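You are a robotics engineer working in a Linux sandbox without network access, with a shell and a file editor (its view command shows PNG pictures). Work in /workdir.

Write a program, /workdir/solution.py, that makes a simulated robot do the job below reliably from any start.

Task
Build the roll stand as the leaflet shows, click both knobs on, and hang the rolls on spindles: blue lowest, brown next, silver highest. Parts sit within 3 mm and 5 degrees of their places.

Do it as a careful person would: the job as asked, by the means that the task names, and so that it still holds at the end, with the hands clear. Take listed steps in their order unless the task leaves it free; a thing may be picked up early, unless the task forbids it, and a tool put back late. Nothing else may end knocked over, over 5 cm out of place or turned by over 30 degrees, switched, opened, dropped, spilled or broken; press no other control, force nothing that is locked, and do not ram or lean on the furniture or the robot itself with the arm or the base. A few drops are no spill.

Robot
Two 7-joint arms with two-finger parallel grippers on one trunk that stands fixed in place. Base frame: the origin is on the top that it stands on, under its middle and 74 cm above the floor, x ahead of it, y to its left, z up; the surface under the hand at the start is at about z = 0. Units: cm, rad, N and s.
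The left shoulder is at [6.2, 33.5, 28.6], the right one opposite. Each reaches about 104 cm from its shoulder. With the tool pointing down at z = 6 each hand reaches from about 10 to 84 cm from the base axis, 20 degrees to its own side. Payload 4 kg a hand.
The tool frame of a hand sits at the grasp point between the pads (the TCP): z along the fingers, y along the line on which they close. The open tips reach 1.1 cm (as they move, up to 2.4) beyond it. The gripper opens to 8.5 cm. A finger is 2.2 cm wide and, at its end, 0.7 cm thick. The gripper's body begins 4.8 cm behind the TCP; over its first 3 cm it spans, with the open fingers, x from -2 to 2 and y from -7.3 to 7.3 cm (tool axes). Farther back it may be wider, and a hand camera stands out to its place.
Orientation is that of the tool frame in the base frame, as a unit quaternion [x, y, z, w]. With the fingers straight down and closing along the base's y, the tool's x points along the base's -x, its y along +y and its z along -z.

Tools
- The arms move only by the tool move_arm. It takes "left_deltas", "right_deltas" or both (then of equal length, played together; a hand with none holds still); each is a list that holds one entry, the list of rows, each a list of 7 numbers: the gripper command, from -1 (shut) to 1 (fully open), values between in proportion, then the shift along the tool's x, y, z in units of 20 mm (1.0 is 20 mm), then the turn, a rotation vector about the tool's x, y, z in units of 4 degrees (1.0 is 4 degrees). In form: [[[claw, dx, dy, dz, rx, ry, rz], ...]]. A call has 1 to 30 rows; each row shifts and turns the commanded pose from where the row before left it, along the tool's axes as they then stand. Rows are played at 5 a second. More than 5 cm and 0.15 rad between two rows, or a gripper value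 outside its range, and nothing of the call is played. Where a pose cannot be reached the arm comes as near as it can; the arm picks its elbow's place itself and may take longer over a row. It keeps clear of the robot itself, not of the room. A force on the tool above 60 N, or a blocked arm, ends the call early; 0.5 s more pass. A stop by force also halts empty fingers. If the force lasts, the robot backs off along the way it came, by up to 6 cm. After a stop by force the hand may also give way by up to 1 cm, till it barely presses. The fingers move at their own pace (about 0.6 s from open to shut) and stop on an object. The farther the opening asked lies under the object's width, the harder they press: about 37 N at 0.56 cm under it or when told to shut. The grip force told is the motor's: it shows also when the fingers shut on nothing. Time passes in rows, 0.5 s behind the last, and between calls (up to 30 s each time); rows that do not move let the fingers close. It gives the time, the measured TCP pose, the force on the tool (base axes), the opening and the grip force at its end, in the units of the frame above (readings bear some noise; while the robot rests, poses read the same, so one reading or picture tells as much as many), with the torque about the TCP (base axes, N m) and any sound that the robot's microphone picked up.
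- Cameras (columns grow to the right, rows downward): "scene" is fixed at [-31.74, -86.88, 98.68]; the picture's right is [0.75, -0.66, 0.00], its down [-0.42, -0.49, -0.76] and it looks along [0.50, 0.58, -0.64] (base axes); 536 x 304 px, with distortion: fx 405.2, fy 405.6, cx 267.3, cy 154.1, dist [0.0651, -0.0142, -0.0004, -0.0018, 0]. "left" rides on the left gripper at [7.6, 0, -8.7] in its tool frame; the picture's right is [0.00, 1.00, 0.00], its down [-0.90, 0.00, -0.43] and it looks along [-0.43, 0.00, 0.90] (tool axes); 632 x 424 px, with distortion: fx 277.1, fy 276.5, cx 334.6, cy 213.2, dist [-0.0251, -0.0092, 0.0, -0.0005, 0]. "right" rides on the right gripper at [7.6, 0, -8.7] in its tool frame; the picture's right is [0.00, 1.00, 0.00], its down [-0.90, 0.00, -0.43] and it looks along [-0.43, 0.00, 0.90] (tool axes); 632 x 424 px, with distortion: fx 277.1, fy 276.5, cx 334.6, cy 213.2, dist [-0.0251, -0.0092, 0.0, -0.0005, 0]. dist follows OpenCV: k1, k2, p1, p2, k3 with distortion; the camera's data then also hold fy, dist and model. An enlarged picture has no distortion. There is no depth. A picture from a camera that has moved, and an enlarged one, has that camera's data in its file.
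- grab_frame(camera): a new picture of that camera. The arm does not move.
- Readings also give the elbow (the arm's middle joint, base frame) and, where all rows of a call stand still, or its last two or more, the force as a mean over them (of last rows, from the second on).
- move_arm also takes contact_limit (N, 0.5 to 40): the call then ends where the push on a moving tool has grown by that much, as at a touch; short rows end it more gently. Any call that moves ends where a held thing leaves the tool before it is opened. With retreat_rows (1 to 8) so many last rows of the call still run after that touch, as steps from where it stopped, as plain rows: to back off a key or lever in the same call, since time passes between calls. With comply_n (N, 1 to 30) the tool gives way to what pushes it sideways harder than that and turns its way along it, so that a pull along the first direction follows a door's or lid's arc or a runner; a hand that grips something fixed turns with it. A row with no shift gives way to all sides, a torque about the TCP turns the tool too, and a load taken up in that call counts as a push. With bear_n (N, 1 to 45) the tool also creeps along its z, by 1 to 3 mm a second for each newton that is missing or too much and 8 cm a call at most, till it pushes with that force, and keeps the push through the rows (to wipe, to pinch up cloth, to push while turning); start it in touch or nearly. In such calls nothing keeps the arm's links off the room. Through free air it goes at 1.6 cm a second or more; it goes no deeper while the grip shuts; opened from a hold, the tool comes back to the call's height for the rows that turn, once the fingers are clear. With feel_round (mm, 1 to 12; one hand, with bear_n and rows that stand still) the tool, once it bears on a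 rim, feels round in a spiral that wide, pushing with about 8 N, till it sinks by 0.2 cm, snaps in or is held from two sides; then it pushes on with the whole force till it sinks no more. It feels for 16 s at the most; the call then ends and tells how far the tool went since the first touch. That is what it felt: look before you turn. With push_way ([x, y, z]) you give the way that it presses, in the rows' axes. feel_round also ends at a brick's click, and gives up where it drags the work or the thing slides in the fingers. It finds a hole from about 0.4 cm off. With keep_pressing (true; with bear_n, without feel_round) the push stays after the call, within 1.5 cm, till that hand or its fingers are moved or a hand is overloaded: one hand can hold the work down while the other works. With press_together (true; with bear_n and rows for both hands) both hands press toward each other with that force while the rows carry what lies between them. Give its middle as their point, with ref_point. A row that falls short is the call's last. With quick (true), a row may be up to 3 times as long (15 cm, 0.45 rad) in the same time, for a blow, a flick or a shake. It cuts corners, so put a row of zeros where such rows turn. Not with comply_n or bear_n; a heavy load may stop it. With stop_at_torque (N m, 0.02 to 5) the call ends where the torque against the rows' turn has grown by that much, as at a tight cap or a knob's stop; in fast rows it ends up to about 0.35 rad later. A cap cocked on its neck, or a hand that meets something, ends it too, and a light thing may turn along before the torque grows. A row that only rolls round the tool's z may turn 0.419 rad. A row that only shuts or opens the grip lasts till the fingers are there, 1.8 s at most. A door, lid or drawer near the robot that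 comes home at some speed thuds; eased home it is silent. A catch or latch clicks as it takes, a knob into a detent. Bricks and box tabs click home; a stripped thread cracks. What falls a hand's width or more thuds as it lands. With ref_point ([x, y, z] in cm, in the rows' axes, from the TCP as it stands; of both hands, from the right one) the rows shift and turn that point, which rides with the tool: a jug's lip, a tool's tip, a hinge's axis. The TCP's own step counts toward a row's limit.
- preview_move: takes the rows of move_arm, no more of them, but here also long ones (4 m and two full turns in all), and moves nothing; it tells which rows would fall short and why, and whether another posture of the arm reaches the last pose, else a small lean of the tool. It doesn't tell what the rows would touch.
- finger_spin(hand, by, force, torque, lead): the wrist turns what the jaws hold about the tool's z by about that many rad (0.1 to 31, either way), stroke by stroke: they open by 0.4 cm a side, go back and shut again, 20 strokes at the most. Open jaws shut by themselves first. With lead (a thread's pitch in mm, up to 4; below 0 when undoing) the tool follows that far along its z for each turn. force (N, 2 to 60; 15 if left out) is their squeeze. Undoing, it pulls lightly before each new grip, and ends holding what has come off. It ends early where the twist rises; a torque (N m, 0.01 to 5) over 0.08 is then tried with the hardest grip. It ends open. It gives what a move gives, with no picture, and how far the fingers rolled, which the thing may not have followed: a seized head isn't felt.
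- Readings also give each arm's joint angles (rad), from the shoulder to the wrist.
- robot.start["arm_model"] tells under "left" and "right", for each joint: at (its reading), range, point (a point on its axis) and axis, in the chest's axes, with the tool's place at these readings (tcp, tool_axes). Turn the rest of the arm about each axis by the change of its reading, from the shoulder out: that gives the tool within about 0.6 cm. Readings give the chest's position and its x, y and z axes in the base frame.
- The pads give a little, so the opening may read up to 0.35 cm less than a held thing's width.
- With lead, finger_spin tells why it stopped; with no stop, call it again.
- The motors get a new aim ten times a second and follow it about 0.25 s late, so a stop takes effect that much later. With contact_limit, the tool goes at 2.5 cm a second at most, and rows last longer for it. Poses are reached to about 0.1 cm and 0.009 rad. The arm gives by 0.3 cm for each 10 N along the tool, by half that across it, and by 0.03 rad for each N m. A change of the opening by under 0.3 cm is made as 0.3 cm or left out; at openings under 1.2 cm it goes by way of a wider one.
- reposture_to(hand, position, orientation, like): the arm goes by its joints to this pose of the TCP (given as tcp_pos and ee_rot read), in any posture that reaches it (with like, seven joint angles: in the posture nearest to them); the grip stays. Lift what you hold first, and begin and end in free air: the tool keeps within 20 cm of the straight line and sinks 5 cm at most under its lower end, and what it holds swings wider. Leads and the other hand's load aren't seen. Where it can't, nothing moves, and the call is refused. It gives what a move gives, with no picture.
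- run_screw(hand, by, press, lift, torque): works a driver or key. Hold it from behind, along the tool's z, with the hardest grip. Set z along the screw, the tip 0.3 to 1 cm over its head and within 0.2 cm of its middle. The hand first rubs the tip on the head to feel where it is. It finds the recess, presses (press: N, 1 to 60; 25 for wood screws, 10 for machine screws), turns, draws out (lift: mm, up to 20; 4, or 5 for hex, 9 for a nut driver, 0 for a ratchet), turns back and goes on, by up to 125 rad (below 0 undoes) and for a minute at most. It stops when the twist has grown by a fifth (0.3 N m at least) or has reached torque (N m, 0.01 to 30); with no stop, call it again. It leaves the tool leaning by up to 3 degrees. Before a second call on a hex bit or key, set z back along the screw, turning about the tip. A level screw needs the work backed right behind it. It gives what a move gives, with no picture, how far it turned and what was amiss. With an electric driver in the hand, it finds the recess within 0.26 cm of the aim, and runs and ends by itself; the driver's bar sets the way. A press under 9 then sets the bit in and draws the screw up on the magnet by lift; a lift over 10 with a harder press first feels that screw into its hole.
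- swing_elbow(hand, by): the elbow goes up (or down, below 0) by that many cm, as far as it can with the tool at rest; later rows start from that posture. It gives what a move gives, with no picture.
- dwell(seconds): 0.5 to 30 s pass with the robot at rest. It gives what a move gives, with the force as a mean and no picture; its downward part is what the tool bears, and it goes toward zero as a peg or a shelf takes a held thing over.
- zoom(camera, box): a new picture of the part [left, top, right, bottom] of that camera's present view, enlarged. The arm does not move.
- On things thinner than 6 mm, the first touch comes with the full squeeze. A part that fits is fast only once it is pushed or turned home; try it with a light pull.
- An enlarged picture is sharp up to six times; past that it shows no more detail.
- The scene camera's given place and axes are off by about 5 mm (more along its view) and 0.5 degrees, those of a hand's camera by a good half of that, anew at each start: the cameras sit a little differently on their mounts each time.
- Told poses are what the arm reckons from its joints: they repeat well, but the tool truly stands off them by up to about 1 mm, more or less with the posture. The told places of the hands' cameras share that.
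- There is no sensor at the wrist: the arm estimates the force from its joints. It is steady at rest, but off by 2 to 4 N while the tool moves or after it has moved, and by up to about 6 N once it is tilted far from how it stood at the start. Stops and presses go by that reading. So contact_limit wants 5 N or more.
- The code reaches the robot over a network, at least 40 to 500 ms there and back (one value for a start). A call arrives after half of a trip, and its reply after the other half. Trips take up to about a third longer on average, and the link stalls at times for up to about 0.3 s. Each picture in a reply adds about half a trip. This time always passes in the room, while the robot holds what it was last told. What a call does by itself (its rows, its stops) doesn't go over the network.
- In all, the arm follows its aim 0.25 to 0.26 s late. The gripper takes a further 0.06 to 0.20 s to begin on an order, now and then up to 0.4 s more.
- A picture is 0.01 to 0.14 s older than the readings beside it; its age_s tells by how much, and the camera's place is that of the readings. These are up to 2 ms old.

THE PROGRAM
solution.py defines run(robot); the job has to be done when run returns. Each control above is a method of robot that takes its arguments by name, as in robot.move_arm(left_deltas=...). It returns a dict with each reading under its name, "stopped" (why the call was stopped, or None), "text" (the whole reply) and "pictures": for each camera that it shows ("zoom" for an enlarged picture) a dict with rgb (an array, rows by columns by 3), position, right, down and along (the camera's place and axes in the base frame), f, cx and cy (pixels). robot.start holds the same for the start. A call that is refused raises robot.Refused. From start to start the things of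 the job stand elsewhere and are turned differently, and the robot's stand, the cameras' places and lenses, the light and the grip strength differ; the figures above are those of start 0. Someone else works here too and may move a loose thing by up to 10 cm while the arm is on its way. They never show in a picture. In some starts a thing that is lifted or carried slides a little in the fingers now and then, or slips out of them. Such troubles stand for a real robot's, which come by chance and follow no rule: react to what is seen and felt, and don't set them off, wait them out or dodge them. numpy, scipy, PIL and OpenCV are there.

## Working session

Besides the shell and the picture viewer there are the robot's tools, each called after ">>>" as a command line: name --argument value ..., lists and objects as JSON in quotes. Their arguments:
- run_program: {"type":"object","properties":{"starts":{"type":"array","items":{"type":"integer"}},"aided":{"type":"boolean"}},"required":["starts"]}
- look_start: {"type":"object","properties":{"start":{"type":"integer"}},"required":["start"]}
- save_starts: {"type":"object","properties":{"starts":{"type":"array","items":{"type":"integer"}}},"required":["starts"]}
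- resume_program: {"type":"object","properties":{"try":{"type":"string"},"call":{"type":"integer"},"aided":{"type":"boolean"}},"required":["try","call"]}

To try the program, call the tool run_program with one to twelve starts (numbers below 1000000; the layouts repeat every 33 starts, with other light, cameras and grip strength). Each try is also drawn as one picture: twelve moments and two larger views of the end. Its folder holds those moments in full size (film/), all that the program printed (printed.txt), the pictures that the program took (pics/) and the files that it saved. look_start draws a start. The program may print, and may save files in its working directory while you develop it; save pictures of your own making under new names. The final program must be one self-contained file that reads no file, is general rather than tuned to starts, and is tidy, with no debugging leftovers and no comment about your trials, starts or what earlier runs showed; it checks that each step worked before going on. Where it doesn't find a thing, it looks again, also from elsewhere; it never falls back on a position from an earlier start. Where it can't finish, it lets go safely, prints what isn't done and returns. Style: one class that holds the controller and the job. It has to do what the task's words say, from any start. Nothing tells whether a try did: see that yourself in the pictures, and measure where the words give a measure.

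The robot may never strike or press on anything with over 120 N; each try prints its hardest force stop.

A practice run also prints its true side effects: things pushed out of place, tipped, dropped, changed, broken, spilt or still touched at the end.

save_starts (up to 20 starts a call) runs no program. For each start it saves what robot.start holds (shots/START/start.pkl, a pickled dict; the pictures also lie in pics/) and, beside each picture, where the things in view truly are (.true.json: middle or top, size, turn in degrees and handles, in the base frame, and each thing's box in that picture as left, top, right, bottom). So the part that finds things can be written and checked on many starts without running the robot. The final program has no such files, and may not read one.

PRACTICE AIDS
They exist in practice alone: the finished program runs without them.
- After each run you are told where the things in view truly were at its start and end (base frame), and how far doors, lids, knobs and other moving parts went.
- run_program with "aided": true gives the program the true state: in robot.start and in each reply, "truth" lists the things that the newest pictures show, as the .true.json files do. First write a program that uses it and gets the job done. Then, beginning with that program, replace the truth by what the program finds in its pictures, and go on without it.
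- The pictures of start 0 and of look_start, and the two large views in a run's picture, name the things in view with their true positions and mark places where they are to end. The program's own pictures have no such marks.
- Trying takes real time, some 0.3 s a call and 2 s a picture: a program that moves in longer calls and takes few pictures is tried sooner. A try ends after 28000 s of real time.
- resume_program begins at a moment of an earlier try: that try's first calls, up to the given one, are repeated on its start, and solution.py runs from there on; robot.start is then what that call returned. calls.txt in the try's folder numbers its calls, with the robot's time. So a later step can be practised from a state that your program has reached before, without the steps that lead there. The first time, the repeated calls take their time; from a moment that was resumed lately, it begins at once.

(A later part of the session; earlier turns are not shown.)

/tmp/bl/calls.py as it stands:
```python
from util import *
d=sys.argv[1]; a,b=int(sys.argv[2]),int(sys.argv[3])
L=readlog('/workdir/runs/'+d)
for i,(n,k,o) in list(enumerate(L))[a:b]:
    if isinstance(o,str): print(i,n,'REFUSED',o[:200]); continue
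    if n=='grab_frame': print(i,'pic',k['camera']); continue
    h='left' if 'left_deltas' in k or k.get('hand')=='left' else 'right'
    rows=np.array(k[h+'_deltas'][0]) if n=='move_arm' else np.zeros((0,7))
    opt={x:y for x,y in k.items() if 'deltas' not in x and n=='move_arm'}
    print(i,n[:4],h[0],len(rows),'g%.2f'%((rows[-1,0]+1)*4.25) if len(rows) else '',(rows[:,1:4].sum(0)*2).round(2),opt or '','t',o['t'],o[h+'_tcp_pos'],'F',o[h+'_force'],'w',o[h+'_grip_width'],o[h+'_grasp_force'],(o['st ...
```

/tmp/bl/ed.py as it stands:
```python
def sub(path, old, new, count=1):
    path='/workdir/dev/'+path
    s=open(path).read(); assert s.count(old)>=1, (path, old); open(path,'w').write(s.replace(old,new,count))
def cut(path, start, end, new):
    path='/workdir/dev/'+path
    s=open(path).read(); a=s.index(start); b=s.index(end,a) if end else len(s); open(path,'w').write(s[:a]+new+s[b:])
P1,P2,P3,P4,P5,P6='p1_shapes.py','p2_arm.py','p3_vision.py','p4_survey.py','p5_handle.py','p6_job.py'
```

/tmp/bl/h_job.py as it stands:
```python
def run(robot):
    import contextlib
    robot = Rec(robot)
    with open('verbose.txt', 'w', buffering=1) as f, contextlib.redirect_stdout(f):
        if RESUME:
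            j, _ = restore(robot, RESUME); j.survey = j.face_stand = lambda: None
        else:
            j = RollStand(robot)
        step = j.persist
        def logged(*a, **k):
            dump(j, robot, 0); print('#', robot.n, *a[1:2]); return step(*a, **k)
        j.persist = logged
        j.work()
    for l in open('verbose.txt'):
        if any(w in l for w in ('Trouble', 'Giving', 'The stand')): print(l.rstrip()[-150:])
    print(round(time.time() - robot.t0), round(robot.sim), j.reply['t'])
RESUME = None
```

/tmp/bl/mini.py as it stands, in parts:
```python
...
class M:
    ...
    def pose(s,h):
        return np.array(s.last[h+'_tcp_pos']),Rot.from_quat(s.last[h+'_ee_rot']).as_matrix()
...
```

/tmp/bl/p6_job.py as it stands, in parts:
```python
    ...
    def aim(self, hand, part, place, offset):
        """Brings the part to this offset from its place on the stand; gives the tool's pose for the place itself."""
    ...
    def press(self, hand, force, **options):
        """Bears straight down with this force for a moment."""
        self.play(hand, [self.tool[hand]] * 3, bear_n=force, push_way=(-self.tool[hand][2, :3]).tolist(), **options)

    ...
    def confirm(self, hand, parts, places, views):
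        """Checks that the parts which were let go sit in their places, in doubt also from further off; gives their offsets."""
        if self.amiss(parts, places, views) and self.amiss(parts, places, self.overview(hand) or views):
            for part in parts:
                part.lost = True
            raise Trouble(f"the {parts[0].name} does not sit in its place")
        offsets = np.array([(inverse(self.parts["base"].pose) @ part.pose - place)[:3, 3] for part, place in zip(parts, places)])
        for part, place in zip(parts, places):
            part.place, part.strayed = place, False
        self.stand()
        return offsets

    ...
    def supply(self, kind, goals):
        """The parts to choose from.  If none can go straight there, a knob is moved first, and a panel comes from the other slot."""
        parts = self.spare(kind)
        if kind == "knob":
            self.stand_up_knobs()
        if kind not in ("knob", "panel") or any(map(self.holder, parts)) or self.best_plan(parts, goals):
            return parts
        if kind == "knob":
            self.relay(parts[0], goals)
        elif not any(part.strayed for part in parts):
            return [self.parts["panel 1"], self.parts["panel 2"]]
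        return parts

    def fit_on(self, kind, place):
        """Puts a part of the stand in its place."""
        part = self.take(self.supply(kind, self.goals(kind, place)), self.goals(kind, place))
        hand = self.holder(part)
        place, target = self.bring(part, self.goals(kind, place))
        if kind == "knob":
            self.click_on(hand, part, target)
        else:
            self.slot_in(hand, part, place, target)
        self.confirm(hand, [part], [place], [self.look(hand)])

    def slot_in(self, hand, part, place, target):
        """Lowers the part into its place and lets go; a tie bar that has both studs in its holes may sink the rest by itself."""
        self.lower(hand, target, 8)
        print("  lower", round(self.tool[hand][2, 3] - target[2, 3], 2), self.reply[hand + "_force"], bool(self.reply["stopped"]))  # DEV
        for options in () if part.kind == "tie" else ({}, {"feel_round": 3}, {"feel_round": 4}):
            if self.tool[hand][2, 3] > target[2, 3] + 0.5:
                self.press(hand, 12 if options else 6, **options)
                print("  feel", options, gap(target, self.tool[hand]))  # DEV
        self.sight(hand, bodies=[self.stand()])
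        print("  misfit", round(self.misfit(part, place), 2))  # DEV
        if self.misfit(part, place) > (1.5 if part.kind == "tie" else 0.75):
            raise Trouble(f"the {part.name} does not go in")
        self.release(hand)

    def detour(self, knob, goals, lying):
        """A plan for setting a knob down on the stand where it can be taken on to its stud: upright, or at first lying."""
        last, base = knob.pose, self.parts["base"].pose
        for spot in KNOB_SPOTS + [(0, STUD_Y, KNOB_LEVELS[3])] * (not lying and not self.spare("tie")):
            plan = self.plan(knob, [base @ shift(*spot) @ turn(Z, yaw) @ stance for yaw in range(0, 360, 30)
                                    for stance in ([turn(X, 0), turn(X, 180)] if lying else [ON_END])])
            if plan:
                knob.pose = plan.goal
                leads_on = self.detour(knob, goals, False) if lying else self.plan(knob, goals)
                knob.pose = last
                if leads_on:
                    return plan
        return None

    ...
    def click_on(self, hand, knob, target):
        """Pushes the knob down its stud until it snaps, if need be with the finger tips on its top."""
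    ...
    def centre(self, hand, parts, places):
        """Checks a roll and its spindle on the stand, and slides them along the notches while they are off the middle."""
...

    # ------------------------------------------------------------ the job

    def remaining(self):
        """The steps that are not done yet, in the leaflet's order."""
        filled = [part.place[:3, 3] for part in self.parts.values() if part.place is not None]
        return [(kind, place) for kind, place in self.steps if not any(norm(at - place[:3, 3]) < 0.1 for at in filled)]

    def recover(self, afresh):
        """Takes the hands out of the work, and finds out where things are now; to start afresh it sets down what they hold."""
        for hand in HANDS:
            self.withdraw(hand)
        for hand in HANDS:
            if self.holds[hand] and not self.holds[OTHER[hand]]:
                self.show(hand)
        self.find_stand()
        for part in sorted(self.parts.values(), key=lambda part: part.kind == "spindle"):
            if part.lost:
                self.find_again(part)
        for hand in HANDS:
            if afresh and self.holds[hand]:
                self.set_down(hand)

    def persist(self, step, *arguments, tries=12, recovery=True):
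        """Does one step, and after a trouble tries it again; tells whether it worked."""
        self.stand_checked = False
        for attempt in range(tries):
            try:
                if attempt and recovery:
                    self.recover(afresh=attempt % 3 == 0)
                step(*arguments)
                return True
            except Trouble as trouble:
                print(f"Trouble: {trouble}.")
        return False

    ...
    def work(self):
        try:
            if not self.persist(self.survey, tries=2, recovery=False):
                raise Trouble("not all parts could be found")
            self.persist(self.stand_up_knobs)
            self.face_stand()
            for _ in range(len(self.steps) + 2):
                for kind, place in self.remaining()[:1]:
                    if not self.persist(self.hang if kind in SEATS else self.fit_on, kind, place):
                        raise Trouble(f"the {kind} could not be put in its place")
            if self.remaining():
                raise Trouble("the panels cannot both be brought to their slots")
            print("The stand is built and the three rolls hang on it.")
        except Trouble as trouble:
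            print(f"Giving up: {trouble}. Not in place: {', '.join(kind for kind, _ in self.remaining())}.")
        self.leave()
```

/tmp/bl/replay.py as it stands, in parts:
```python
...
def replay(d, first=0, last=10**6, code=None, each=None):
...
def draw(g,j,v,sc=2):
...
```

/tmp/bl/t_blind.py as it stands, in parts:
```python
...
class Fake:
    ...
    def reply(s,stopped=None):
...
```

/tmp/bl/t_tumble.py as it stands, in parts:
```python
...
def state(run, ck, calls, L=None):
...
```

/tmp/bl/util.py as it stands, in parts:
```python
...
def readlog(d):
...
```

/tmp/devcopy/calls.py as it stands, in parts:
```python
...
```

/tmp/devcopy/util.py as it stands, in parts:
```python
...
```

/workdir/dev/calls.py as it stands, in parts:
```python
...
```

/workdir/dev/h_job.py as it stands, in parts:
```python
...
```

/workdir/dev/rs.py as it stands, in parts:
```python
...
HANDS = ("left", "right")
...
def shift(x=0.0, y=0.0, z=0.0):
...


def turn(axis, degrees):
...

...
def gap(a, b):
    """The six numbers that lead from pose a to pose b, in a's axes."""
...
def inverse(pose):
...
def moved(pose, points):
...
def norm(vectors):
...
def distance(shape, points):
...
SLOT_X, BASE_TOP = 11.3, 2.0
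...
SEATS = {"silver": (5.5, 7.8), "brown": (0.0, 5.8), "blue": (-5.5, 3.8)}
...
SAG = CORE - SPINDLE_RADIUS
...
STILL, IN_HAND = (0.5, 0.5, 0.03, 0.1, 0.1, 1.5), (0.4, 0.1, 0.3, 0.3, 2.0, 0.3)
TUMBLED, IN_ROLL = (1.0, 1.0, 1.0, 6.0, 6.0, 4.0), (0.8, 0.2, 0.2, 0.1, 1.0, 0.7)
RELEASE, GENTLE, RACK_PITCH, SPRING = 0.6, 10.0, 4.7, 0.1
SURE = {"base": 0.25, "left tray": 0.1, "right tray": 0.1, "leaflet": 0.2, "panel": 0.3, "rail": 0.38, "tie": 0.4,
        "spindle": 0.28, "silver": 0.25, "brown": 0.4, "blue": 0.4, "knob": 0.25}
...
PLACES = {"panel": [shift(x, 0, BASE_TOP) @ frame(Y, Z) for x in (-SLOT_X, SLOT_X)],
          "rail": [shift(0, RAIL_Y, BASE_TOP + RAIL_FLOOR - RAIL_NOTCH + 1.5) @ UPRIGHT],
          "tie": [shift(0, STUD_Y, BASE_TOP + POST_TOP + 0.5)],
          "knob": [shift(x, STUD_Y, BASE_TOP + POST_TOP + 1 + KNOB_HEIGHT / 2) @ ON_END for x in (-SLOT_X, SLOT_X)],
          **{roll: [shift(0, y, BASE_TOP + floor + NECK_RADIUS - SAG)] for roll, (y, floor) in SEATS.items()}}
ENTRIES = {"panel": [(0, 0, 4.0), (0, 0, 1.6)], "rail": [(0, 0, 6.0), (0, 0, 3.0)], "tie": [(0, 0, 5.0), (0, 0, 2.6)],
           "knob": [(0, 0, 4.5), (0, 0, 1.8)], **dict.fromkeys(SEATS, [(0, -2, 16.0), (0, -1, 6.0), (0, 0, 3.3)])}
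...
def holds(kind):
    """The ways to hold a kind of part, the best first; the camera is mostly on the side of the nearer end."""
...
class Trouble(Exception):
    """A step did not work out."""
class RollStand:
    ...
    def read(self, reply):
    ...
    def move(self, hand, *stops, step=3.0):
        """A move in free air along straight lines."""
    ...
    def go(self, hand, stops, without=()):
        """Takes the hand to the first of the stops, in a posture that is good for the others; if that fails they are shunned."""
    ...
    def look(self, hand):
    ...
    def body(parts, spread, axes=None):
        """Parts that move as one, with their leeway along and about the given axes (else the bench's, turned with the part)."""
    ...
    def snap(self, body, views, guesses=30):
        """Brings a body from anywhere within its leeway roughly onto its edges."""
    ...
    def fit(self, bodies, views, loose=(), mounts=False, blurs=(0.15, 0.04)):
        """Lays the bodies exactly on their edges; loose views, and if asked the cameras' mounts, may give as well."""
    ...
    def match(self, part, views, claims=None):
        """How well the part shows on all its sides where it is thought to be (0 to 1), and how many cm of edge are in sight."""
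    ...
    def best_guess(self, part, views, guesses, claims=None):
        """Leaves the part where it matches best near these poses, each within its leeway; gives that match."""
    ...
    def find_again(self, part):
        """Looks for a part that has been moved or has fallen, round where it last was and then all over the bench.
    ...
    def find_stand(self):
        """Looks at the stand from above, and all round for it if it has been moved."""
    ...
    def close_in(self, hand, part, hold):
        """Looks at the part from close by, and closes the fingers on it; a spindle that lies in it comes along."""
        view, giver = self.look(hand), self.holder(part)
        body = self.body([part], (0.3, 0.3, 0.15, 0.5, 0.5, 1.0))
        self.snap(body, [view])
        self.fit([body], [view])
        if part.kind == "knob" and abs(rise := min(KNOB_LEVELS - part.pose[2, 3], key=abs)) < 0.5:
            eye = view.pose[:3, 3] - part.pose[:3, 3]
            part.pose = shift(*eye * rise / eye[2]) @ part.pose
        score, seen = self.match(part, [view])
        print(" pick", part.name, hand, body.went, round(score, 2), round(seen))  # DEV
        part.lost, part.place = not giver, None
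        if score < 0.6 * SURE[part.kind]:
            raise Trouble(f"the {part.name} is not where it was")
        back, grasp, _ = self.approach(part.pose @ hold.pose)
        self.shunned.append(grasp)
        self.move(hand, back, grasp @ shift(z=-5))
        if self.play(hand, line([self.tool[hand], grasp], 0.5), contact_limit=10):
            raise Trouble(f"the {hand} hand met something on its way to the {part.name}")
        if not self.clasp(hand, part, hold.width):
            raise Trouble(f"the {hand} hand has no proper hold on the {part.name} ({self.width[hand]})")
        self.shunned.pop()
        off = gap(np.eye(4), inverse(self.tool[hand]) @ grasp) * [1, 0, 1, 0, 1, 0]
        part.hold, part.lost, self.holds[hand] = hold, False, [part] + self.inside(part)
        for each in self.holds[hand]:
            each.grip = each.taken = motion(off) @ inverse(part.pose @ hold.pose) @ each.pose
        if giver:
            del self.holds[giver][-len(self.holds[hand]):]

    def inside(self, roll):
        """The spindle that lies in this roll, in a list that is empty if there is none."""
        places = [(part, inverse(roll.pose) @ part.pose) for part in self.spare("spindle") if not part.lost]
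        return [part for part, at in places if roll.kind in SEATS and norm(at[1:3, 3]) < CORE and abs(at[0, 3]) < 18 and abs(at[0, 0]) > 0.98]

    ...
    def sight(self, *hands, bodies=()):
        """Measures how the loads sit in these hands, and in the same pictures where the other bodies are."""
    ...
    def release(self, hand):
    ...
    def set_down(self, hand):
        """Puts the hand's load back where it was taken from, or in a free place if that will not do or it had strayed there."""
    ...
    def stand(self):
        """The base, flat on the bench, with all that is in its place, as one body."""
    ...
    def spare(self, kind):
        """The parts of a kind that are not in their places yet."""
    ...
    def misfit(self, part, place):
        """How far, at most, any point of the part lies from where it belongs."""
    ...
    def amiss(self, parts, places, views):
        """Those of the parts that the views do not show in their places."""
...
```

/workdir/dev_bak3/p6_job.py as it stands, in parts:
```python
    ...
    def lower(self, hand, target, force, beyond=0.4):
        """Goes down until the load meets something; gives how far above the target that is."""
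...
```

View /workdir/pics/m1.png

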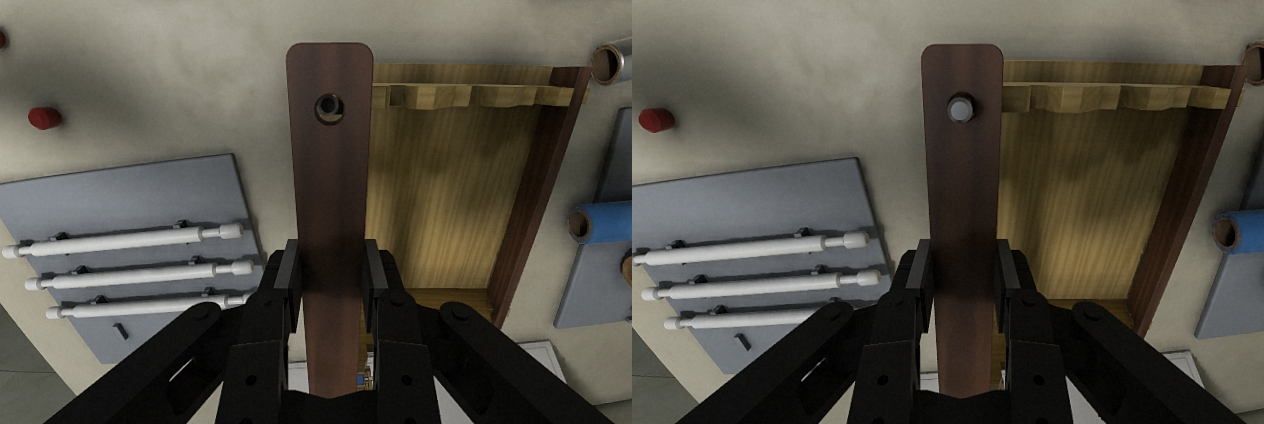

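```bash
cd /workdir/dev; python3 calls.py 027_start226 220 232 | cut -c1-150; cat > t_axial.py <<'EOF'
from t_tumble import *
import sys
def picks(run):
    """(checkpoint, call of the picture, kind) for first picks."""
    L=readlog('/workdir/runs/'+run); cks=[(int(l.split()[1]),l.split()[-1]) for l in open(f'/workdir/runs/{run}/verbose.txt') if l.startswith('# ') and len(l.split())==3]
    for ck,kind in cks:
        c=next(c for c in range(ck+1,len(L)) if L[c][0]=='move_arm' and L[c][1].get('contact_limit')==10)
        c=max(k for k in range(c) if L[k][0]=='grab_frame')
        yield L,ck,c,kind
if __name__=='__main__':
  for run in sys.argv[1:]:
    for L,ck,c,kind in picks(run):
        if kind=='knob': continue
        j,(v,)=state(run,ck,[c],L); tool=j.tool[v.hand]
        p=min([p for p in j.parts.values() if p.kind==kind],key=lambda p:norm(p.pose[:3,3]-tool[:3,3])); P=p.pose; out=[]
        for d in (-10,-7,-5,-3,-1.5,0,1.5,3,5,7,10):
            p.pose=P@shift(d); b=j.body([p],(0.3,0.3,0.15,0.5,0.5,1.0)); j.snap(b,[v]); j.fit([b],[v]); out.append(j.match(p,[v])[0])
        print(run[-3:],kind.ljust(7),np.array(out),flush=True)
        p.pose=P
        if kind=='silver': cv2.imwrite(f'/workdir/pics/ax_{run[-3:]}.png',replay.draw(globals(),j,v))
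EOF
OMP_NUM_THREADS=1 python3 t_axial.py 027_start226 027_start204 027_start213 027_start224
```

```text
220 pic left
221 move l 1 g5.10 [0. 0. 0.]  t 427.4 [22.62, 35.37, 25.32] F [-1.0, -1.4, -0.3] w 5.11 0.0  
222 move l 8 g5.10 [ 12.26 -12.18   9.37]  t 429.8 [16.6, 51.96, 18.28] F [-0.6, -2.2, 1.0] w 5.11 0.1  
223 move l 5 g5.10 [0.13 1.94 7.8 ]  t 431.5 [16.49, 51.92, 10.17] F [-1.0, -2.1, 1.0] w 5.11 0.1  
224 repo l 0  [0. 0. 0.]  t 434.3 [16.61, 51.92, 10.26] F [-1.1, -1.7, 0.2] w 5.11 0.0  
225 pic left
226 move l 2 g5.10 [-0.06 -0.05  1.92]  t 435.5 [16.05, 51.8, 8.41] F [-0.3, -2.0, 1.7] w 5.11 0.1  
227 move l 10 g5.10 [0.11 0.03 4.99] {'contact_limit': 10} t 438.1 [15.19, 52.07, 4.72] F [0.4, -1.3, 2.8] w 5.15 0.6 stopped in row 10 (left hand): t
228 move l 1 g5.75 [0. 0. 0.]  t 439.1 [15.18, 52.06, 4.71] F [-0.2, -1.1, 0.6] w 5.77 0.1  
229 move l 14 g5.75 [ 0. -0. -7.] {'contact_limit': 25} t 442.8 [16.82, 51.89, 11.47] F [-0.4, -1.5, -0.1] w 5.77 0.1  
230 move l 1 g8.50 [0. 0. 0.]  t 444.2 [16.86, 51.92, 11.47] F [-0.6, -1.6, 0.7] w 8.5 0.0  
231 move r 1 g8.50 [0. 0. 0.]  t 445.6 [43.9, -55.96, 30.08] F [0.9, -1.1, -1.2] w 8.46 0.1  
226 panel   [0.21 0.26 0.23 0.29 0.26 0.37 0.27 0.31 0.31 0.33 0.21]
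226 panel   [0.22 0.27 0.27 0.31 0.27 0.4  0.28 0.32 0.33 0.35 0.21]
226 rail    [0.54 0.56 0.55 0.59 0.55 0.64 0.51 0.5  0.5  0.48 0.46]
226 tie     [0.28 0.31 0.34 0.4  0.29 0.7  0.33 0.3  0.3  0.29 0.26]
226 silver  [0.1  0.12 0.13 0.18 0.18 0.33 0.2  0.21 0.2  0.19 0.18]
226 brown   [0.22 0.27 0.28 0.37 0.36 0.69 0.4  0.4  0.39 0.37 0.36]
226 blue    [0.18 0.2  0.23 0.32 0.32 0.67 0.36 0.36 0.34 0.33 0.31]
204 panel   [0.26 0.26 0.26 0.31 0.28 0.41 0.33 0.34 0.32 0.34 0.23]
204 panel   [0.24 0.22 0.25 0.28 0.24 0.39 0.26 0.32 0.27 0.26 0.22]
204 panel   [0.24 0.26 0.3  0.32 0.28 0.43 0.34 0.34 0.33 0.34 0.25]
204 rail    [0.55 0.54 0.53 0.54 0.53 0.61 0.55 0.49 0.48 0.46 0.45]
204 tie     [0.27 0.31 0.36 0.38 0.36 0.71 0.34 0.29 0.3  0.29 0.25]
204 silver  [0.15 0.16 0.16 0.18 0.18 0.39 0.24 0.26 0.26 0.25 0.23]
204 brown   [0.27 0.32 0.38 0.39 0.35 0.74 0.41 0.44 0.42 0.39 0.39]
204 blue    [0.26 0.26 0.29 0.33 0.33 0.68 0.33 0.35 0.35 0.35 0.3 ]
213 panel   [0.24 0.25 0.28 0.28 0.27 0.38 0.31 0.31 0.29 0.27 0.2 ]
213 panel   [0.24 0.26 0.27 0.29 0.27 0.41 0.31 0.3  0.3  0.31 0.21]
213 rail    [0.59 0.58 0.57 0.62 0.57 0.65 0.53 0.49 0.5  0.49 0.46]
213 tie     [0.29 0.32 0.36 0.35 0.32 0.7  0.32 0.32 0.28 0.28 0.26]
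213 silver  [0.15 0.18 0.21 0.22 0.23 0.39 0.22 0.21 0.19 0.19 0.18]
213 brown   [0.23 0.27 0.28 0.38 0.37 0.77 0.45 0.44 0.43 0.4  0.38]
213 blue    [0.17 0.19 0.19 0.23 0.22 0.55 0.36 0.36 0.34 0.29 0.28]
224 panel   [0.22 0.26 0.3  0.31 0.3  0.47 0.37 0.37 0.36 0.35 0.27]
224 panel   [0.21 0.22 0.24 0.26 0.23 0.34 0.23 0.29 0.26 0.27 0.2 ]
224 panel   [0.21 0.28 0.3  0.34 0.3  0.51 0.36 0.43 0.37 0.38 0.24]
224 rail    [0.58 0.58 0.58 0.59 0.62 0.67 0.61 0.46 0.5  0.5  0.48]
224 tie     [0.24 0.29 0.33 0.38 0.32 0.73 0.32 0.29 0.27 0.25 0.24]
224 silver  [0.18 0.2  0.2  0.28 0.25 0.44 0.25 0.31 0.28 0.27 0.24]
224 brown   [0.26 0.29 0.34 0.38 0.31 0.75 0.33 0.39 0.38 0.35 0.33]
224 blue    [0.21 0.25 0.31 0.31 0.29 0.71 0.28 0.37 0.35 0.36 0.33]
```

```bash
cd /workdir/dev; cat > t_axial2.py <<'EOF'
from t_tumble import *
import sys
def picks(run):
    L=readlog('/workdir/runs/'+run); cks=[(int(l.split()[1]),l.split()[-1]) for l in open(f'/workdir/runs/{run}/verbose.txt') if l.startswith('# ') and len(l.split())==3]
    for (ck,kind),end in zip(cks,[c for c,_ in cks[1:]]+[len(L)]):
        cs=[c for c in range(ck+1,end) if L[c][0]=='move_arm' and L[c][1].get('contact_limit')==10 and not L[c][2]['stopped']]
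        for c,k in zip(cs,[kind]+['spindle']*(kind in SEATS)):
            d=next(k for k in range(c,len(L)) if L[k][0]=='grab_frame'); yield L,ck,c,d,k
for run in sys.argv[1:]:
    for L,ck,c,d,kind in picks(run):
        if kind=='knob': continue
        j,(v,)=state(run,ck,[d],L); h=v.hand; now=j.tool[h]; j.read(L[c][2]); then=j.tool[h]; j.read(L[d-1][2])
        if j.reply[h+'_grasp_force']<3: continue
        p=min([p for p in j.parts.values() if p.kind==kind],key=lambda p:distance(p.shape,moved(inverse(p.pose),then[None,:3,3]))[0]); p.pose=now@inverse(then)@p.pose
        b=j.body([p],IN_HAND,now@shift(z=1.2)); j.snap(b,[v]); j.fit([b],[v]); s0=j.match(p,[v])[0]; P=p.pose; out=[]; t=time.time()
        for x in (-10,-8,-6,-4.5,-3,-1.5,1.5,3,4.5,6,8,10):
            s=j.best_guess(p,[v],[(P@shift(x),(0.6,0.05,0.1,0.1,0.5,0.3))]); out.append(s/s0 if abs((inverse(P)@p.pose)[0,3])>.8 else 0)
        # and the other way: believed 4 cm off
        back=[]
        for x in (-4,4):
            p.pose=P@shift(x); b=j.body([p],IN_HAND,now@shift(z=1.2)); j.snap(b,[v]); j.fit([b],[v]); s1=j.match(p,[v])[0]; Q=p.pose
            s=j.best_guess(p,[v],[(Q@shift(x),(0.6,0.05,0.1,0.1,0.5,0.3)) for x in np.arange(-10,10.1,1.0) if abs(x)>1.2]); back+=[s/s1,(inverse(P)@p.pose)[0,3]]
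        print(run[-3:],kind.ljust(7),'%.2f'%s0,'false max %.2f'%max(out),'true',np.array(back),'%.1fs'%(time.time()-t),flush=True)
EOF
OMP_NUM_THREADS=1 python3 t_axial2.py 027_start226 027_start204 > /tmp/a1.txt 2>&1 & OMP_NUM_THREADS=1 python3 t_axial2.py 027_start213 027_start224 > /tmp/a2.txt 2>&1; wait; cat /tmp/a1.txt /tmp/a2.txt | sort -k2,2
```

```text
213 blue    0.51 false max 0.57 true [2.36 0.1  1.9  0.03] 1.1s
224 blue    0.47 false max 0.82 true [ 2.07 -0.    1.1  -0.  ] 0.9s
226 blue    0.38 false max 1.00 true [1.58 2.13 1.01 1.88] 0.9s
204 brown   0.74 false max 0.86 true [ 1.66  3.08  0.88 -0.  ] 0.9s
213 brown   0.73 false max 0.97 true [1.87 3.04 0.98 1.  ] 0.9s
224 brown   0.74 false max 0.83 true [2.11 0.   1.05 0.  ] 0.9s
226 brown   0.65 false max 0.90 true [1.66 2.05 0.9  2.  ] 0.9s
204 panel   0.32 false max 0.62 true [ 1.78  0.04  1.37 -0.37] 1.5s
204 panel   0.49 false max 0.65 true [1.12 0.17 1.41 0.03] 1.7s
204 panel   0.49 false max 0.70 true [1.17 0.02 1.31 0.13] 1.6s
213 panel   0.54 false max 0.56 true [ 1.24  0.23  1.31 -0.6 ] 1.6s
224 panel   0.30 false max 0.58 true [ 0.67 -2.83  1.86 -0.02] 1.5s
224 panel   0.55 false max 0.65 true [1.27 0.82 1.26 0.03] 1.7s
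224 panel   0.56 false max 0.64 true [1.15 0.73 1.23 0.06] 1.6s
226 panel   0.50 false max 0.62 true [1.08 0.18 1.23 0.12] 1.7s
226 panel   0.52 false max 0.62 true [ 1.25  0.2   1.27 -0.55] 1.6s
204 rail    0.60 false max 0.47 true [ 0.78  0.01  0.61 -0.  ] 0.8s
213 rail    0.67 false max 0.53 true [0.83 2.72 0.65 0.  ] 0.7s
224 rail    0.65 false max 0.51 true [0.76 0.   0.66 0.  ] 0.7s
226 rail    0.70 false max 0.60 true [0.9  0.01 0.7  0.01] 0.8s
204 silver  0.49 false max 0.69 true [1.84 0.   1.67 0.  ] 1.0s
213 silver  0.42 false max 1.01 true [ 1.05 -0.69  1.75 -1.14] 0.8s
224 silver  0.42 false max 0.95 true [ 2.05 -0.    1.07 -0.  ] 0.9s
226 silver  0.09 false max 1.75 true [0.73 5.25 1.29 8.2 ] 0.8s
204 spindle 0.34 false max 0.69 true [ 1.22 -7.6   1.11  0.01] 1.2s
204 spindle 0.36 false max 0.69 true [ 1.25 -7.9   1.22  0.  ] 1.2s
213 spindle 0.26 false max 0.68 true [  1.04 -13.11   1.02  -5.53] 1.2s
213 spindle 0.40 false max 0.49 true [1.33 0.01 1.44 0.01] 1.2s
213 spindle 0.43 false max 0.47 true [1.4  0.   1.47 0.  ] 1.2s
224 spindle 0.31 false max 0.68 true [ 1.28 -7.61  1.17  0.01] 1.3s
224 spindle 0.34 false max 0.69 true [  1.32 -12.04   1.23   0.  ] 1.3s
224 spindle 0.41 false max 0.74 true [  1.56 -10.07   1.36   0.  ] 1.4s
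226 spindle 0.31 false max 0.70 true [  1.13 -10.08   1.1    0.01] 1.3s
226 spindle 0.36 false max 0.61 true [1.23 0.   1.21 0.  ] 1.2s
226 spindle 0.44 false max 0.71 true [ 1.42 -0.    1.24 -0.  ] 1.4s
204 tie     0.64 false max 0.60 true [ 2.51 -0.    0.94  0.  ] 1.1s
213 tie     0.71 false max 0.62 true [2.36 0.   1.05 0.  ] 1.1s
224 tie     0.71 false max 0.66 true [3.04 0.   1.08 0.  ] 1.1s
226 tie     0.68 false max 0.67 true [2.57 0.   1.13 0.  ] 1.1s
```

```bash
cd /workdir/dev; cat > t_axial3.py <<'EOF'
from t_tumble import *
import sys
def picks(run):
    L=readlog('/workdir/runs/'+run); cks=[(int(l.split()[1]),l.split()[-1]) for l in open(f'/workdir/runs/{run}/verbose.txt') if l.startswith('# ') and len(l.split())==3]
    for (ck,kind),end in zip(cks,[c for c,_ in cks[1:]]+[len(L)]):
        cs=[c for c in range(ck+1,end) if L[c][0]=='move_arm' and L[c][1].get('contact_limit')==10 and not L[c][2]['stopped']]
        for c,k in zip(cs,[kind]+['spindle']*(kind in SEATS)):
            d=max(k for k in range(c) if L[k][0]=='grab_frame'); yield L,ck,c,d,k
def along(j,p,v):
    P=p.pose; s=j.best_guess(p,[v],[(P@shift(side*x),(0.6,0.3,0.1,0.1,0.3,1.0)) for x in (2,3.5,5,6.5,8,9.5) for side in (1,-1)]); d=(inverse(P)@p.pose)[0,3]; p.pose=P; return s,d
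for run in sys.argv[1:]:
    for L,ck,c,d,kind in picks(run):
        if kind=='knob': continue
        j,(v,)=state(run,ck,[d],L); h=v.hand; j.read(L[c][2]); then=j.tool[h]
        p=min([p for p in j.parts.values() if p.kind==kind],key=lambda p:distance(p.shape,moved(inverse(p.pose),then[None,:3,3]))[0]); out=[]; P=p.pose; t=time.time()
        for x in (0,-6,-3,3,6):
            p.pose=P@shift(x); b=j.body([p],(0.3,0.3,0.15,0.5,0.5,1.0)); j.snap(b,[v]); j.fit([b],[v]); s0=j.match(p,[v])[0]; out.append(along(j,p,v)[0]/s0)
            if x==0: first=s0
        print(run[-3:],kind.ljust(7),'%.2f'%first,np.array(out),'%.1fs'%((time.time()-t)/5),flush=True)
EOF
OMP_NUM_THREADS=1 python3 t_axial3.py 027_start226 027_start204 023_start118 > /tmp/a1.txt 2>&1 & OMP_NUM_THREADS=1 python3 t_axial3.py 027_start213 027_start224 023_start129 > /tmp/a2.txt 2>&1; wait; cat /tmp/a1.txt /tmp/a2.txt | sort -k2,2
```

```text
/workdir/dev/t_axial3.py:17: RuntimeWarning: invalid value encountered in scalar divide
  p.pose=P@shift(x); b=j.body([p],(0.3,0.3,0.15,0.5,0.5,1.0)); j.snap(b,[v]); j.fit([b],[v]); s0=j.match(p,[v])[0]; out.append(along(j,p,v)[0]/s0)
118 blue    0.69 [0.5  3.24 2.26 2.1  2.3 ] 0.3s
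129 blue    0.64 [0.5  2.81 2.2  1.95 2.1 ] 0.3s
204 blue    0.68 [0.52 2.31 2.04 1.91 1.94] 0.3s
213 blue    0.55 [0.93 2.72 2.44 1.49 1.74] 0.3s
224 blue    0.71 [0.53 2.68 2.28 1.9  2.02] 0.3s
226 blue    0.67 [0.55 3.42 2.08 1.88 1.97] 0.3s
118 brown   0.78 [0.53 2.12 1.85 2.84 3.21] 0.3s
129 brown   0.70 [0.54 2.75 2.15 1.84 2.01] 0.3s
204 brown   0.74 [0.61 2.26 1.9  1.69 1.78] 0.3s
213 brown   0.77 [0.59 2.69 2.06 1.75 1.8 ] 0.3s
224 brown   0.75 [0.55 2.41 1.94 1.89 2.01] 0.3s
226 brown   0.69 [0.59 2.66 1.83 1.73 1.82] 0.3s
118 panel   0.40 [0.92 1.32 1.38 1.3  1.44] 0.6s
118 panel   0.44 [0.89 1.49 1.48 1.24 1.23] 0.6s
129 panel   0.41 [0.84 1.36 1.22 1.2  1.14] 0.6s
129 panel   0.41 [0.87 1.31 1.21 1.13 1.15] 0.6s
204 panel   0.39 [0.79 1.74 1.38 1.25 1.43] 0.6s
204 panel   0.41 [0.88 1.42 1.3  1.18 1.29] 0.6s
204 panel   0.43 [0.81 1.54 1.37 1.25 1.28] 0.6s
213 panel   0.38 [0.86 1.31 1.33 1.22 1.32] 0.6s
213 panel   0.41 [0.83 1.04 1.35 1.29 1.29] 0.6s
224 panel   0.34 [0.8  1.43 1.33 1.18 1.2 ] 0.6s
224 panel   0.47 [0.85 1.63 1.47 1.27 1.33] 0.6s
224 panel   0.51 [0.79 1.76 1.47 1.19 1.35] 0.6s
226 panel   0.37 [0.84 1.37 1.29 1.19 1.23] 0.6s
226 panel   0.40 [0.82 1.26 1.28 1.27 1.23] 0.6s
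118 rail    0.64 [0.93 1.18 1.22 1.31 1.41] 0.4s
129 rail    0.69 [0.91 1.22 1.1  1.31 1.4 ] 0.4s
204 rail    0.61 [0.93 1.11 1.14 1.26 1.35] 0.4s
213 rail    0.65 [0.95 1.1  1.05 1.32 1.33] 0.4s
224 rail    0.67 [0.93 1.14 1.14 1.47 1.33] 0.4s
226 rail    0.64 [0.93 1.14 1.09 1.28 1.32] 0.4s
118 silver  0.38 [0.73 1.5  1.34 1.68 2.13] 0.3s
129 silver  0.05 [1.92 2.72 1.07 1.93 2.07] 0.3s
204 silver  0.39 [0.71 2.24 2.27 1.47 1.44] 0.3s
213 silver  0.39 [0.59 2.05 1.79 1.83 2.02] 0.3s
224 silver  0.44 [0.66 1.76 1.39 1.21 1.33] 0.3s
226 silver  0.08 [1.51 1.3  1.54 1.18 1.33] 0.3s
118 spindle 0.33 [0.52 3.1  2.47 2.53 2.88] 0.4s
118 spindle 0.36 [0.51 3.16 1.89 2.53 2.93] 0.4s
118 spindle 0.52 [0.5  3.72 3.55 2.72 2.78] 0.4s
129 spindle 0.40 [0.49 3.1  2.76 3.41 3.92] 0.4s
129 spindle 0.41 [0.49 3.   2.74 3.6  4.07] 0.4s
129 spindle 0.44 [0.48 3.15 2.45 3.22 3.42] 0.4s
204 spindle 0.00 [nan nan nan nan nan] 0.1s
204 spindle 0.44 [0.54 2.39 1.81 2.21 2.2 ] 0.4s
204 spindle 0.46 [0.51 2.51 1.93 2.41 2.73] 0.4s
213 spindle 0.44 [0.56 2.   1.98 2.19 2.28] 0.4s
213 spindle 0.50 [0.47 3.22 2.92 2.05 2.35] 0.4s
213 spindle 0.55 [0.48 3.43 3.18 2.22 2.83] 0.4s
224 spindle 0.40 [0.46 2.52 2.12 1.76 2.96] 0.4s
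224 spindle 0.45 [0.52 2.61 2.32 2.71 2.78] 0.4s
224 spindle 0.46 [0.52 2.27 2.02 2.22 2.64] 0.4s
226 spindle 0.46 [0.54 2.32 2.04 2.19 2.13] 0.4s
226 spindle 0.48 [0.54 2.37 2.01 2.2  2.33] 0.4s
226 spindle 0.58 [0.47 2.54 2.26 2.03 2.85] 0.4s
118 tie     0.71 [0.49 2.01 2.08 2.07 2.75] 0.4s
129 tie     0.72 [0.48 2.03 2.18 2.32 2.72] 0.5s
204 tie     0.71 [0.54 1.83 1.86 2.41 2.43] 0.5s
213 tie     0.70 [0.54 1.88 1.95 2.17 2.5 ] 0.5s
224 tie     0.73 [0.48 2.07 1.92 2.51 2.71] 0.5s
226 tie     0.70 [0.52 1.92 1.75 2.36 2.43] 0.5s
```

```bash
cd /workdir/dev; cat > t_last.py <<'EOF'
from t_tumble import *
import sys
for run in sys.argv[1:]:
    L=readlog('/workdir/runs/'+run); ck=[int(l.split()[1]) for l in open(f'/workdir/runs/{run}/verbose.txt') if l.startswith('# ')][-1]
    c=[k for k in range(len(L)) if L[k][0]=='grab_frame'][-2:]
    j,views=state(run,ck,c,L); roll=j.parts['blue']; sp=j.spare('spindle')[0]
    roll.place=PLACES['blue'][0]; sp.place=shift(z=SAG)@roll.place
    for _ in range(2):
        st=j.stand(); j.snap(st,views); j.fit([st],views)
    parts=[p for p in j.parts.values() if p.place is not None]; places=[p.place for p in parts]
    import io,contextlib
    with contextlib.redirect_stdout(io.StringIO()): bad=j.amiss(parts,places,views)
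    print(run[-3:],[p.name for p in bad],' '.join(f"{p.kind[:2]} {j.match(p,views)[0]:.2f}/{j.misfit(p,q):.2f}"+(f"/{(inverse(j.parts['base'].pose)@p.pose)[0,3]:+.2f}" if p.kind in SEATS or p.kind=='spindle' else '') for p,q in zip(parts,places)))
EOF
OMP_NUM_THREADS=1 python3 t_last.py 027_start226 027_start204 027_start213 027_start224 023_start118 023_start122 023_start129 2>&1 | tail -20
```

```text
226 [] ti 0.48/0.24 ra 0.38/0.13 sp 0.35/0.18/-0.12 sp 0.29/0.27/-0.22 sp 0.34/0.18/-0.07 bl 0.67/0.25/+0.16 br 0.49/0.20/-0.00 pa 0.45/0.10 pa 0.38/0.08 kn 0.41/0.05 kn 0.40/0.08 si 0.30/0.21/+0.08
204 ['knob 2'] ti 0.46/0.21 ra 0.64/0.13 sp 0.26/0.18/+0.15 sp 0.31/0.09/+0.08 sp 0.34/0.14/-0.02 bl 0.38/0.58/+0.11 br 0.38/0.14/+0.09 pa 0.44/0.34 pa 0.43/0.37 kn 0.41/0.22 kn 0.00/0.21 si 0.32/0.30/-0.01
213 ['rail', 'knob 1'] ti 0.45/0.28 ra 0.40/0.62 sp 0.32/0.25/-0.21 sp 0.38/0.27/+0.23 sp 0.35/0.10/-0.00 bl 0.60/0.20/-0.13 br 0.50/0.23/+0.06 pa 0.44/0.13 pa 0.45/0.10 kn 0.00/0.17 kn 0.42/0.14 si 0.25/0.31/-0.12
224 [] ti 0.63/0.08 ra 0.71/0.09 sp 0.33/0.21/-0.11 sp 0.28/0.25/-0.02 sp 0.36/0.12/+0.06 bl 0.60/0.22/+0.12 br 0.40/0.17/-0.09 pa 0.45/0.14 pa 0.52/0.16 kn 0.40/0.21 kn 0.40/0.22 si 0.32/0.28/+0.01
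118 ['knob 1', 'knob 2'] ti 0.50/0.25 ra 0.51/0.51 sp 0.25/0.17/+0.08 sp 0.34/0.17/-0.13 sp 0.31/0.18/+0.17 bl 0.52/0.12/+0.03 br 0.42/0.14/+0.07 pa 0.40/0.07 pa 0.41/0.11 kn 0.00/0.11 kn 0.00/0.16 si 0.30/0.15/+0.06
122 ['knob 1', 'knob 2'] ti 0.55/0.22 ra 0.68/0.28 sp 0.29/0.23/-0.19 sp 0.42/0.15/-0.02 sp 0.27/0.19/+0.10 bl 0.56/0.22/-0.02 br 0.35/0.22/-0.14 pa 0.47/0.21 pa 0.42/0.21 kn 0.00/0.23 kn 0.00/0.28 si 0.29/0.06/+0.03
129 ['knob 2'] ti 0.61/0.11 ra 0.71/0.22 sp 0.26/0.16/-0.09 sp 0.29/0.19/-0.08 sp 0.31/0.11/-0.04 bl 0.51/0.20/+0.05 br 0.37/0.14/-0.12 pa 0.39/0.21 pa 0.46/0.18 kn 0.43/0.13 kn 0.00/0.12 si 0.28/0.15/-0.05
```

```bash
cd /workdir; cp -r dev dev_bak8; cd dev; python3 - <<'EOF'
from ed import *
sub(P5,'''        score, seen = self.match(part, [view])
        print(" pick", part.name, hand, body.went, round(score, 2), round(seen))  # DEV
        part.lost, part.place = not giver, None
        if score < 0.6 * SURE[part.kind]:
            raise Trouble''','''        score, seen = self.match(part, [view])
        untouched = part.hold is None and not (giver or part.strayed or part.kind == "knob")
        print(" pick", part.name, hand, body.went, round(score, 2), round(seen))  # DEV
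        part.lost, part.place = not giver, None
        if score < 0.6 * SURE[part.kind] or untouched and score < 0.97 * self.match_further(part, view):
            raise Trouble''')
sub(P5,'''    def inside(self, roll):''','''    def match_further(self, part, view):
        """The best match of the part elsewhere along its own length, where its sides would look the same."""
        last = part.pose
        score = self.best_guess(part, [view], [(last @ shift(side * x), SHIFTED) for x in np.arange(2, 10, 1.5) for side in (1, -1)])
        part.pose = last
        return score

    def inside(self, roll):''')
sub(P1,'''TUMBLED, IN_ROLL = (1.0, 1.0, 1.0, 6.0, 6.0, 4.0), (0.8, 0.2, 0.2, 0.1, 1.0, 0.7)''',
'''TUMBLED, SHIFTED, IN_ROLL = (1.0, 1.0, 1.0, 6.0, 6.0, 4.0), (0.6, 0.3, 0.1, 0.1, 0.3, 1.0), (0.8, 0.2, 0.2, 0.1, 1.0, 0.7)''')
sub(P6,'''            for part in parts:
                part.lost = True
            raise Trouble(f"the {parts[0].name} does not sit''','''            for part in parts:
                part.lost, part.place = True, None
            raise Trouble(f"the {parts[0].name} does not sit''')
cut(P6,'''        if kind == "knob":
            self.click_on(hand, part, target)''','''    def detour(''','''        if kind == "knob":
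            self.click_on(hand, part, target)
        elif kind == "tie":
            self.lay_on(hand, part, place, target)
        else:
            self.slot_in(hand, part, place, target)
        self.confirm(hand, [part], [place], [self.look(hand)])

    def slot_in(self, hand, part, place, target):
        """Lowers the part into its slot or notches, if need be feeling for them, and lets go."""
        self.lower(hand, target, 8)
        print("  lower", round(self.tool[hand][2, 3] - target[2, 3], 2), self.reply[hand + "_force"], bool(self.reply["stopped"]))  # DEV
        for options in ({}, {"feel_round": 3}, {"feel_round": 4}):
            if self.tool[hand][2, 3] > target[2, 3] + 0.5:
                self.press(hand, 12 if options else 6, **options)
                print("  feel", options, gap(target, self.tool[hand]))  # DEV
        self.sight(hand, bodies=[self.stand()])
        print("  misfit", round(self.misfit(part, place), 2))  # DEV
        if self.misfit(part, place) > 0.75:
            raise Trouble(f"the {part.name} does not go in")
        self.release(hand)

    def lay_on(self, hand, tie, place, target):
        """Lowers the tie bar over both studs and lets go; for the far stud, which is out of sight, it is also tried a little askew."""
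        for twist in (0, 0.5, -0.5):
            if twist:
                self.move(hand, shift(z=3) @ self.tool[hand], step=0.7)
                target = self.aim(hand, tie, place @ shift(SLOT_X) @ turn(Z, twist) @ shift(-SLOT_X), ENTRIES["tie"][-1])
            self.lower(hand, target, 8)
            print("  lower", round(self.tool[hand][2, 3] - target[2, 3], 2), self.reply[hand + "_force"], bool(self.reply["stopped"]))  # DEV
            self.sight(hand, bodies=[self.stand()])
            print("  misfit", round(self.misfit(tie, place), 2))  # DEV
            if self.misfit(tie, place) < 1.5:
                return self.release(hand)
        raise Trouble("the tie bar does not go over its studs")

''')
sub(P6,'''    # ------------------------------------------------------------ the job
''','''    def look_over(self):
        """Checks that the later steps have left each roll and its spindle where they hung."""
        spindles = [part for part in self.parts.values() if part.kind == "spindle"]
        for roll in map(self.parts.get, SEATS):
            hand = min(HANDS, key=lambda side: norm(self.tool[side][:3, 3] - roll.pose[:3, 3]))
            spindle = min(spindles, key=lambda part: norm(part.pose[:3, 3] - roll.pose[:3, 3]))
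            if roll.place is not None:
                self.centre(hand, [roll, spindle], [roll.place, shift(z=SAG) @ roll.place])

    # ------------------------------------------------------------ the job
''')
cut(P6,'''        self.find_stand()
        for part in sorted(self.parts.values(), key=lambda part: part.kind == "spindle"):''','''    def persist(''','''        self.find_stand()
        self.find_lost()
        for hand in HANDS:
            if afresh and (load := self.holds[hand]):
                self.set_down(hand)
                for part in load:
                    part.lost = True
        self.find_lost()

    def find_lost(self):
        for part in sorted(self.parts.values(), key=lambda part: part.kind == "spindle"):
            if part.lost:
                self.find_again(part)

''')
sub(P6,'''            for _ in range(len(self.steps) + 2):
                for kind, place in self.remaining()[:1]:
                    if not self.persist(self.hang if kind in SEATS else self.fit_on, kind, place):
                        raise Trouble(f"the {kind} could not be put in its place")
            if self.remaining():
                raise Trouble("the panels cannot both be brought to their slots")
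''','''            for _ in range(len(self.steps) + 4):
                for kind, place in self.remaining()[:1]:
                    if not self.persist(self.hang if kind in SEATS else self.fit_on, kind, place):
                        raise Trouble(f"the {kind} could not be put in its place")
                    if not self.remaining():
                        self.persist(self.look_over, tries=4)
            if self.remaining():
                raise Trouble("parts have to be taken out again as fast as they are put in")
''')
EOF
cat ed.py; grep -n "def lay_on" -B32 p6_job.py | head -60; cd ..; python3 build.py dev/h_job.py; python3 -c "import solution"
```

```text
def sub(path, old, new, count=1):
    path='/workdir/dev/'+path
    s=open(path).read(); assert s.count(old)>=1, (path, old); open(path,'w').write(s.replace(old,new,count))
def cut(path, start, end, new):
    path='/workdir/dev/'+path
    s=open(path).read(); a=s.index(start); b=s.index(end,a) if end else len(s); open(path,'w').write(s[:a]+new+s[b:])
P1,P2,P3,P4,P5,P6='p1_shapes.py','p2_arm.py','p3_vision.py','p4_survey.py','p5_handle.py','p6_job.py'
147-            self.relay(parts[0], goals)
148-        elif not any(part.strayed for part in parts):
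149-            return [self.parts["panel 1"], self.parts["panel 2"]]
150-        return parts
151-
152-    def fit_on(self, kind, place):
153-        """Puts a part of the stand in its place."""
154-        part = self.take(self.supply(kind, self.goals(kind, place)), self.goals(kind, place))
155-        hand = self.holder(part)
156-        place, target = self.bring(part, self.goals(kind, place))
157-        if kind == "knob":
158-            self.click_on(hand, part, target)
159-        elif kind == "tie":
160-            self.lay_on(hand, part, place, target)
161-        else:
162-            self.slot_in(hand, part, place, target)
163-        self.confirm(hand, [part], [place], [self.look(hand)])
164-
165-    def slot_in(self, hand, part, place, target):
166-        """Lowers the part into its slot or notches, if need be feeling for them, and lets go."""
167-        self.lower(hand, target, 8)
168-        print("  lower", round(self.tool[hand][2, 3] - target[2, 3], 2), self.reply[hand + "_force"], bool(self.reply["stopped"]))  # DEV
169-        for options in ({}, {"feel_round": 3}, {"feel_round": 4}):
170-            if self.tool[hand][2, 3] > target[2, 3] + 0.5:
171-                self.press(hand, 12 if options else 6, **options)
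172-                print("  feel", options, gap(target, self.tool[hand]))  # DEV
173-        self.sight(hand, bodies=[self.stand()])
174-        print("  misfit", round(self.misfit(part, place), 2))  # DEV
175-        if self.misfit(part, place) > 0.75:
176-            raise Trouble(f"the {part.name} does not go in")
177-        self.release(hand)
178-
179:    def lay_on(self, hand, tie, place, target):
```

```bash
cd /workdir/dev; sed -i 's/            res=.OK.$/            j.look_over(); res="OK"/' t_blind.py; OMP_NUM_THREADS=1 python3 t_blind.py 16 9 | cut -c1-300
```

```text
16 OK t=432 rep=5 cpu=163 | paL1.3 paR1.0 paL0.7 raL0.6 tiR0.8 knR0.8 knL0.9 siL5.3 spR2.1 brL2.0 spR1.8 blL4.3 spR2.2 | ['54.0 0.3', '45.0 0.3', '20.0 2.5'] ['0 15 90', '0 15 90', '0 25 90']
9 OK t=376 rep=1 cpu=186 | paL1.6 paL1.0 raR0.7 tiR0.8 knR2.9 knR6.1 siL4.4 spR2.3 brL2.0 spR2.2 blL4.5 spR2.2 | ['70.0 0.3', '45.0 0.3', '20.0 2.5'] ['0 15 90', '0 15 90', '0 15 90']
```

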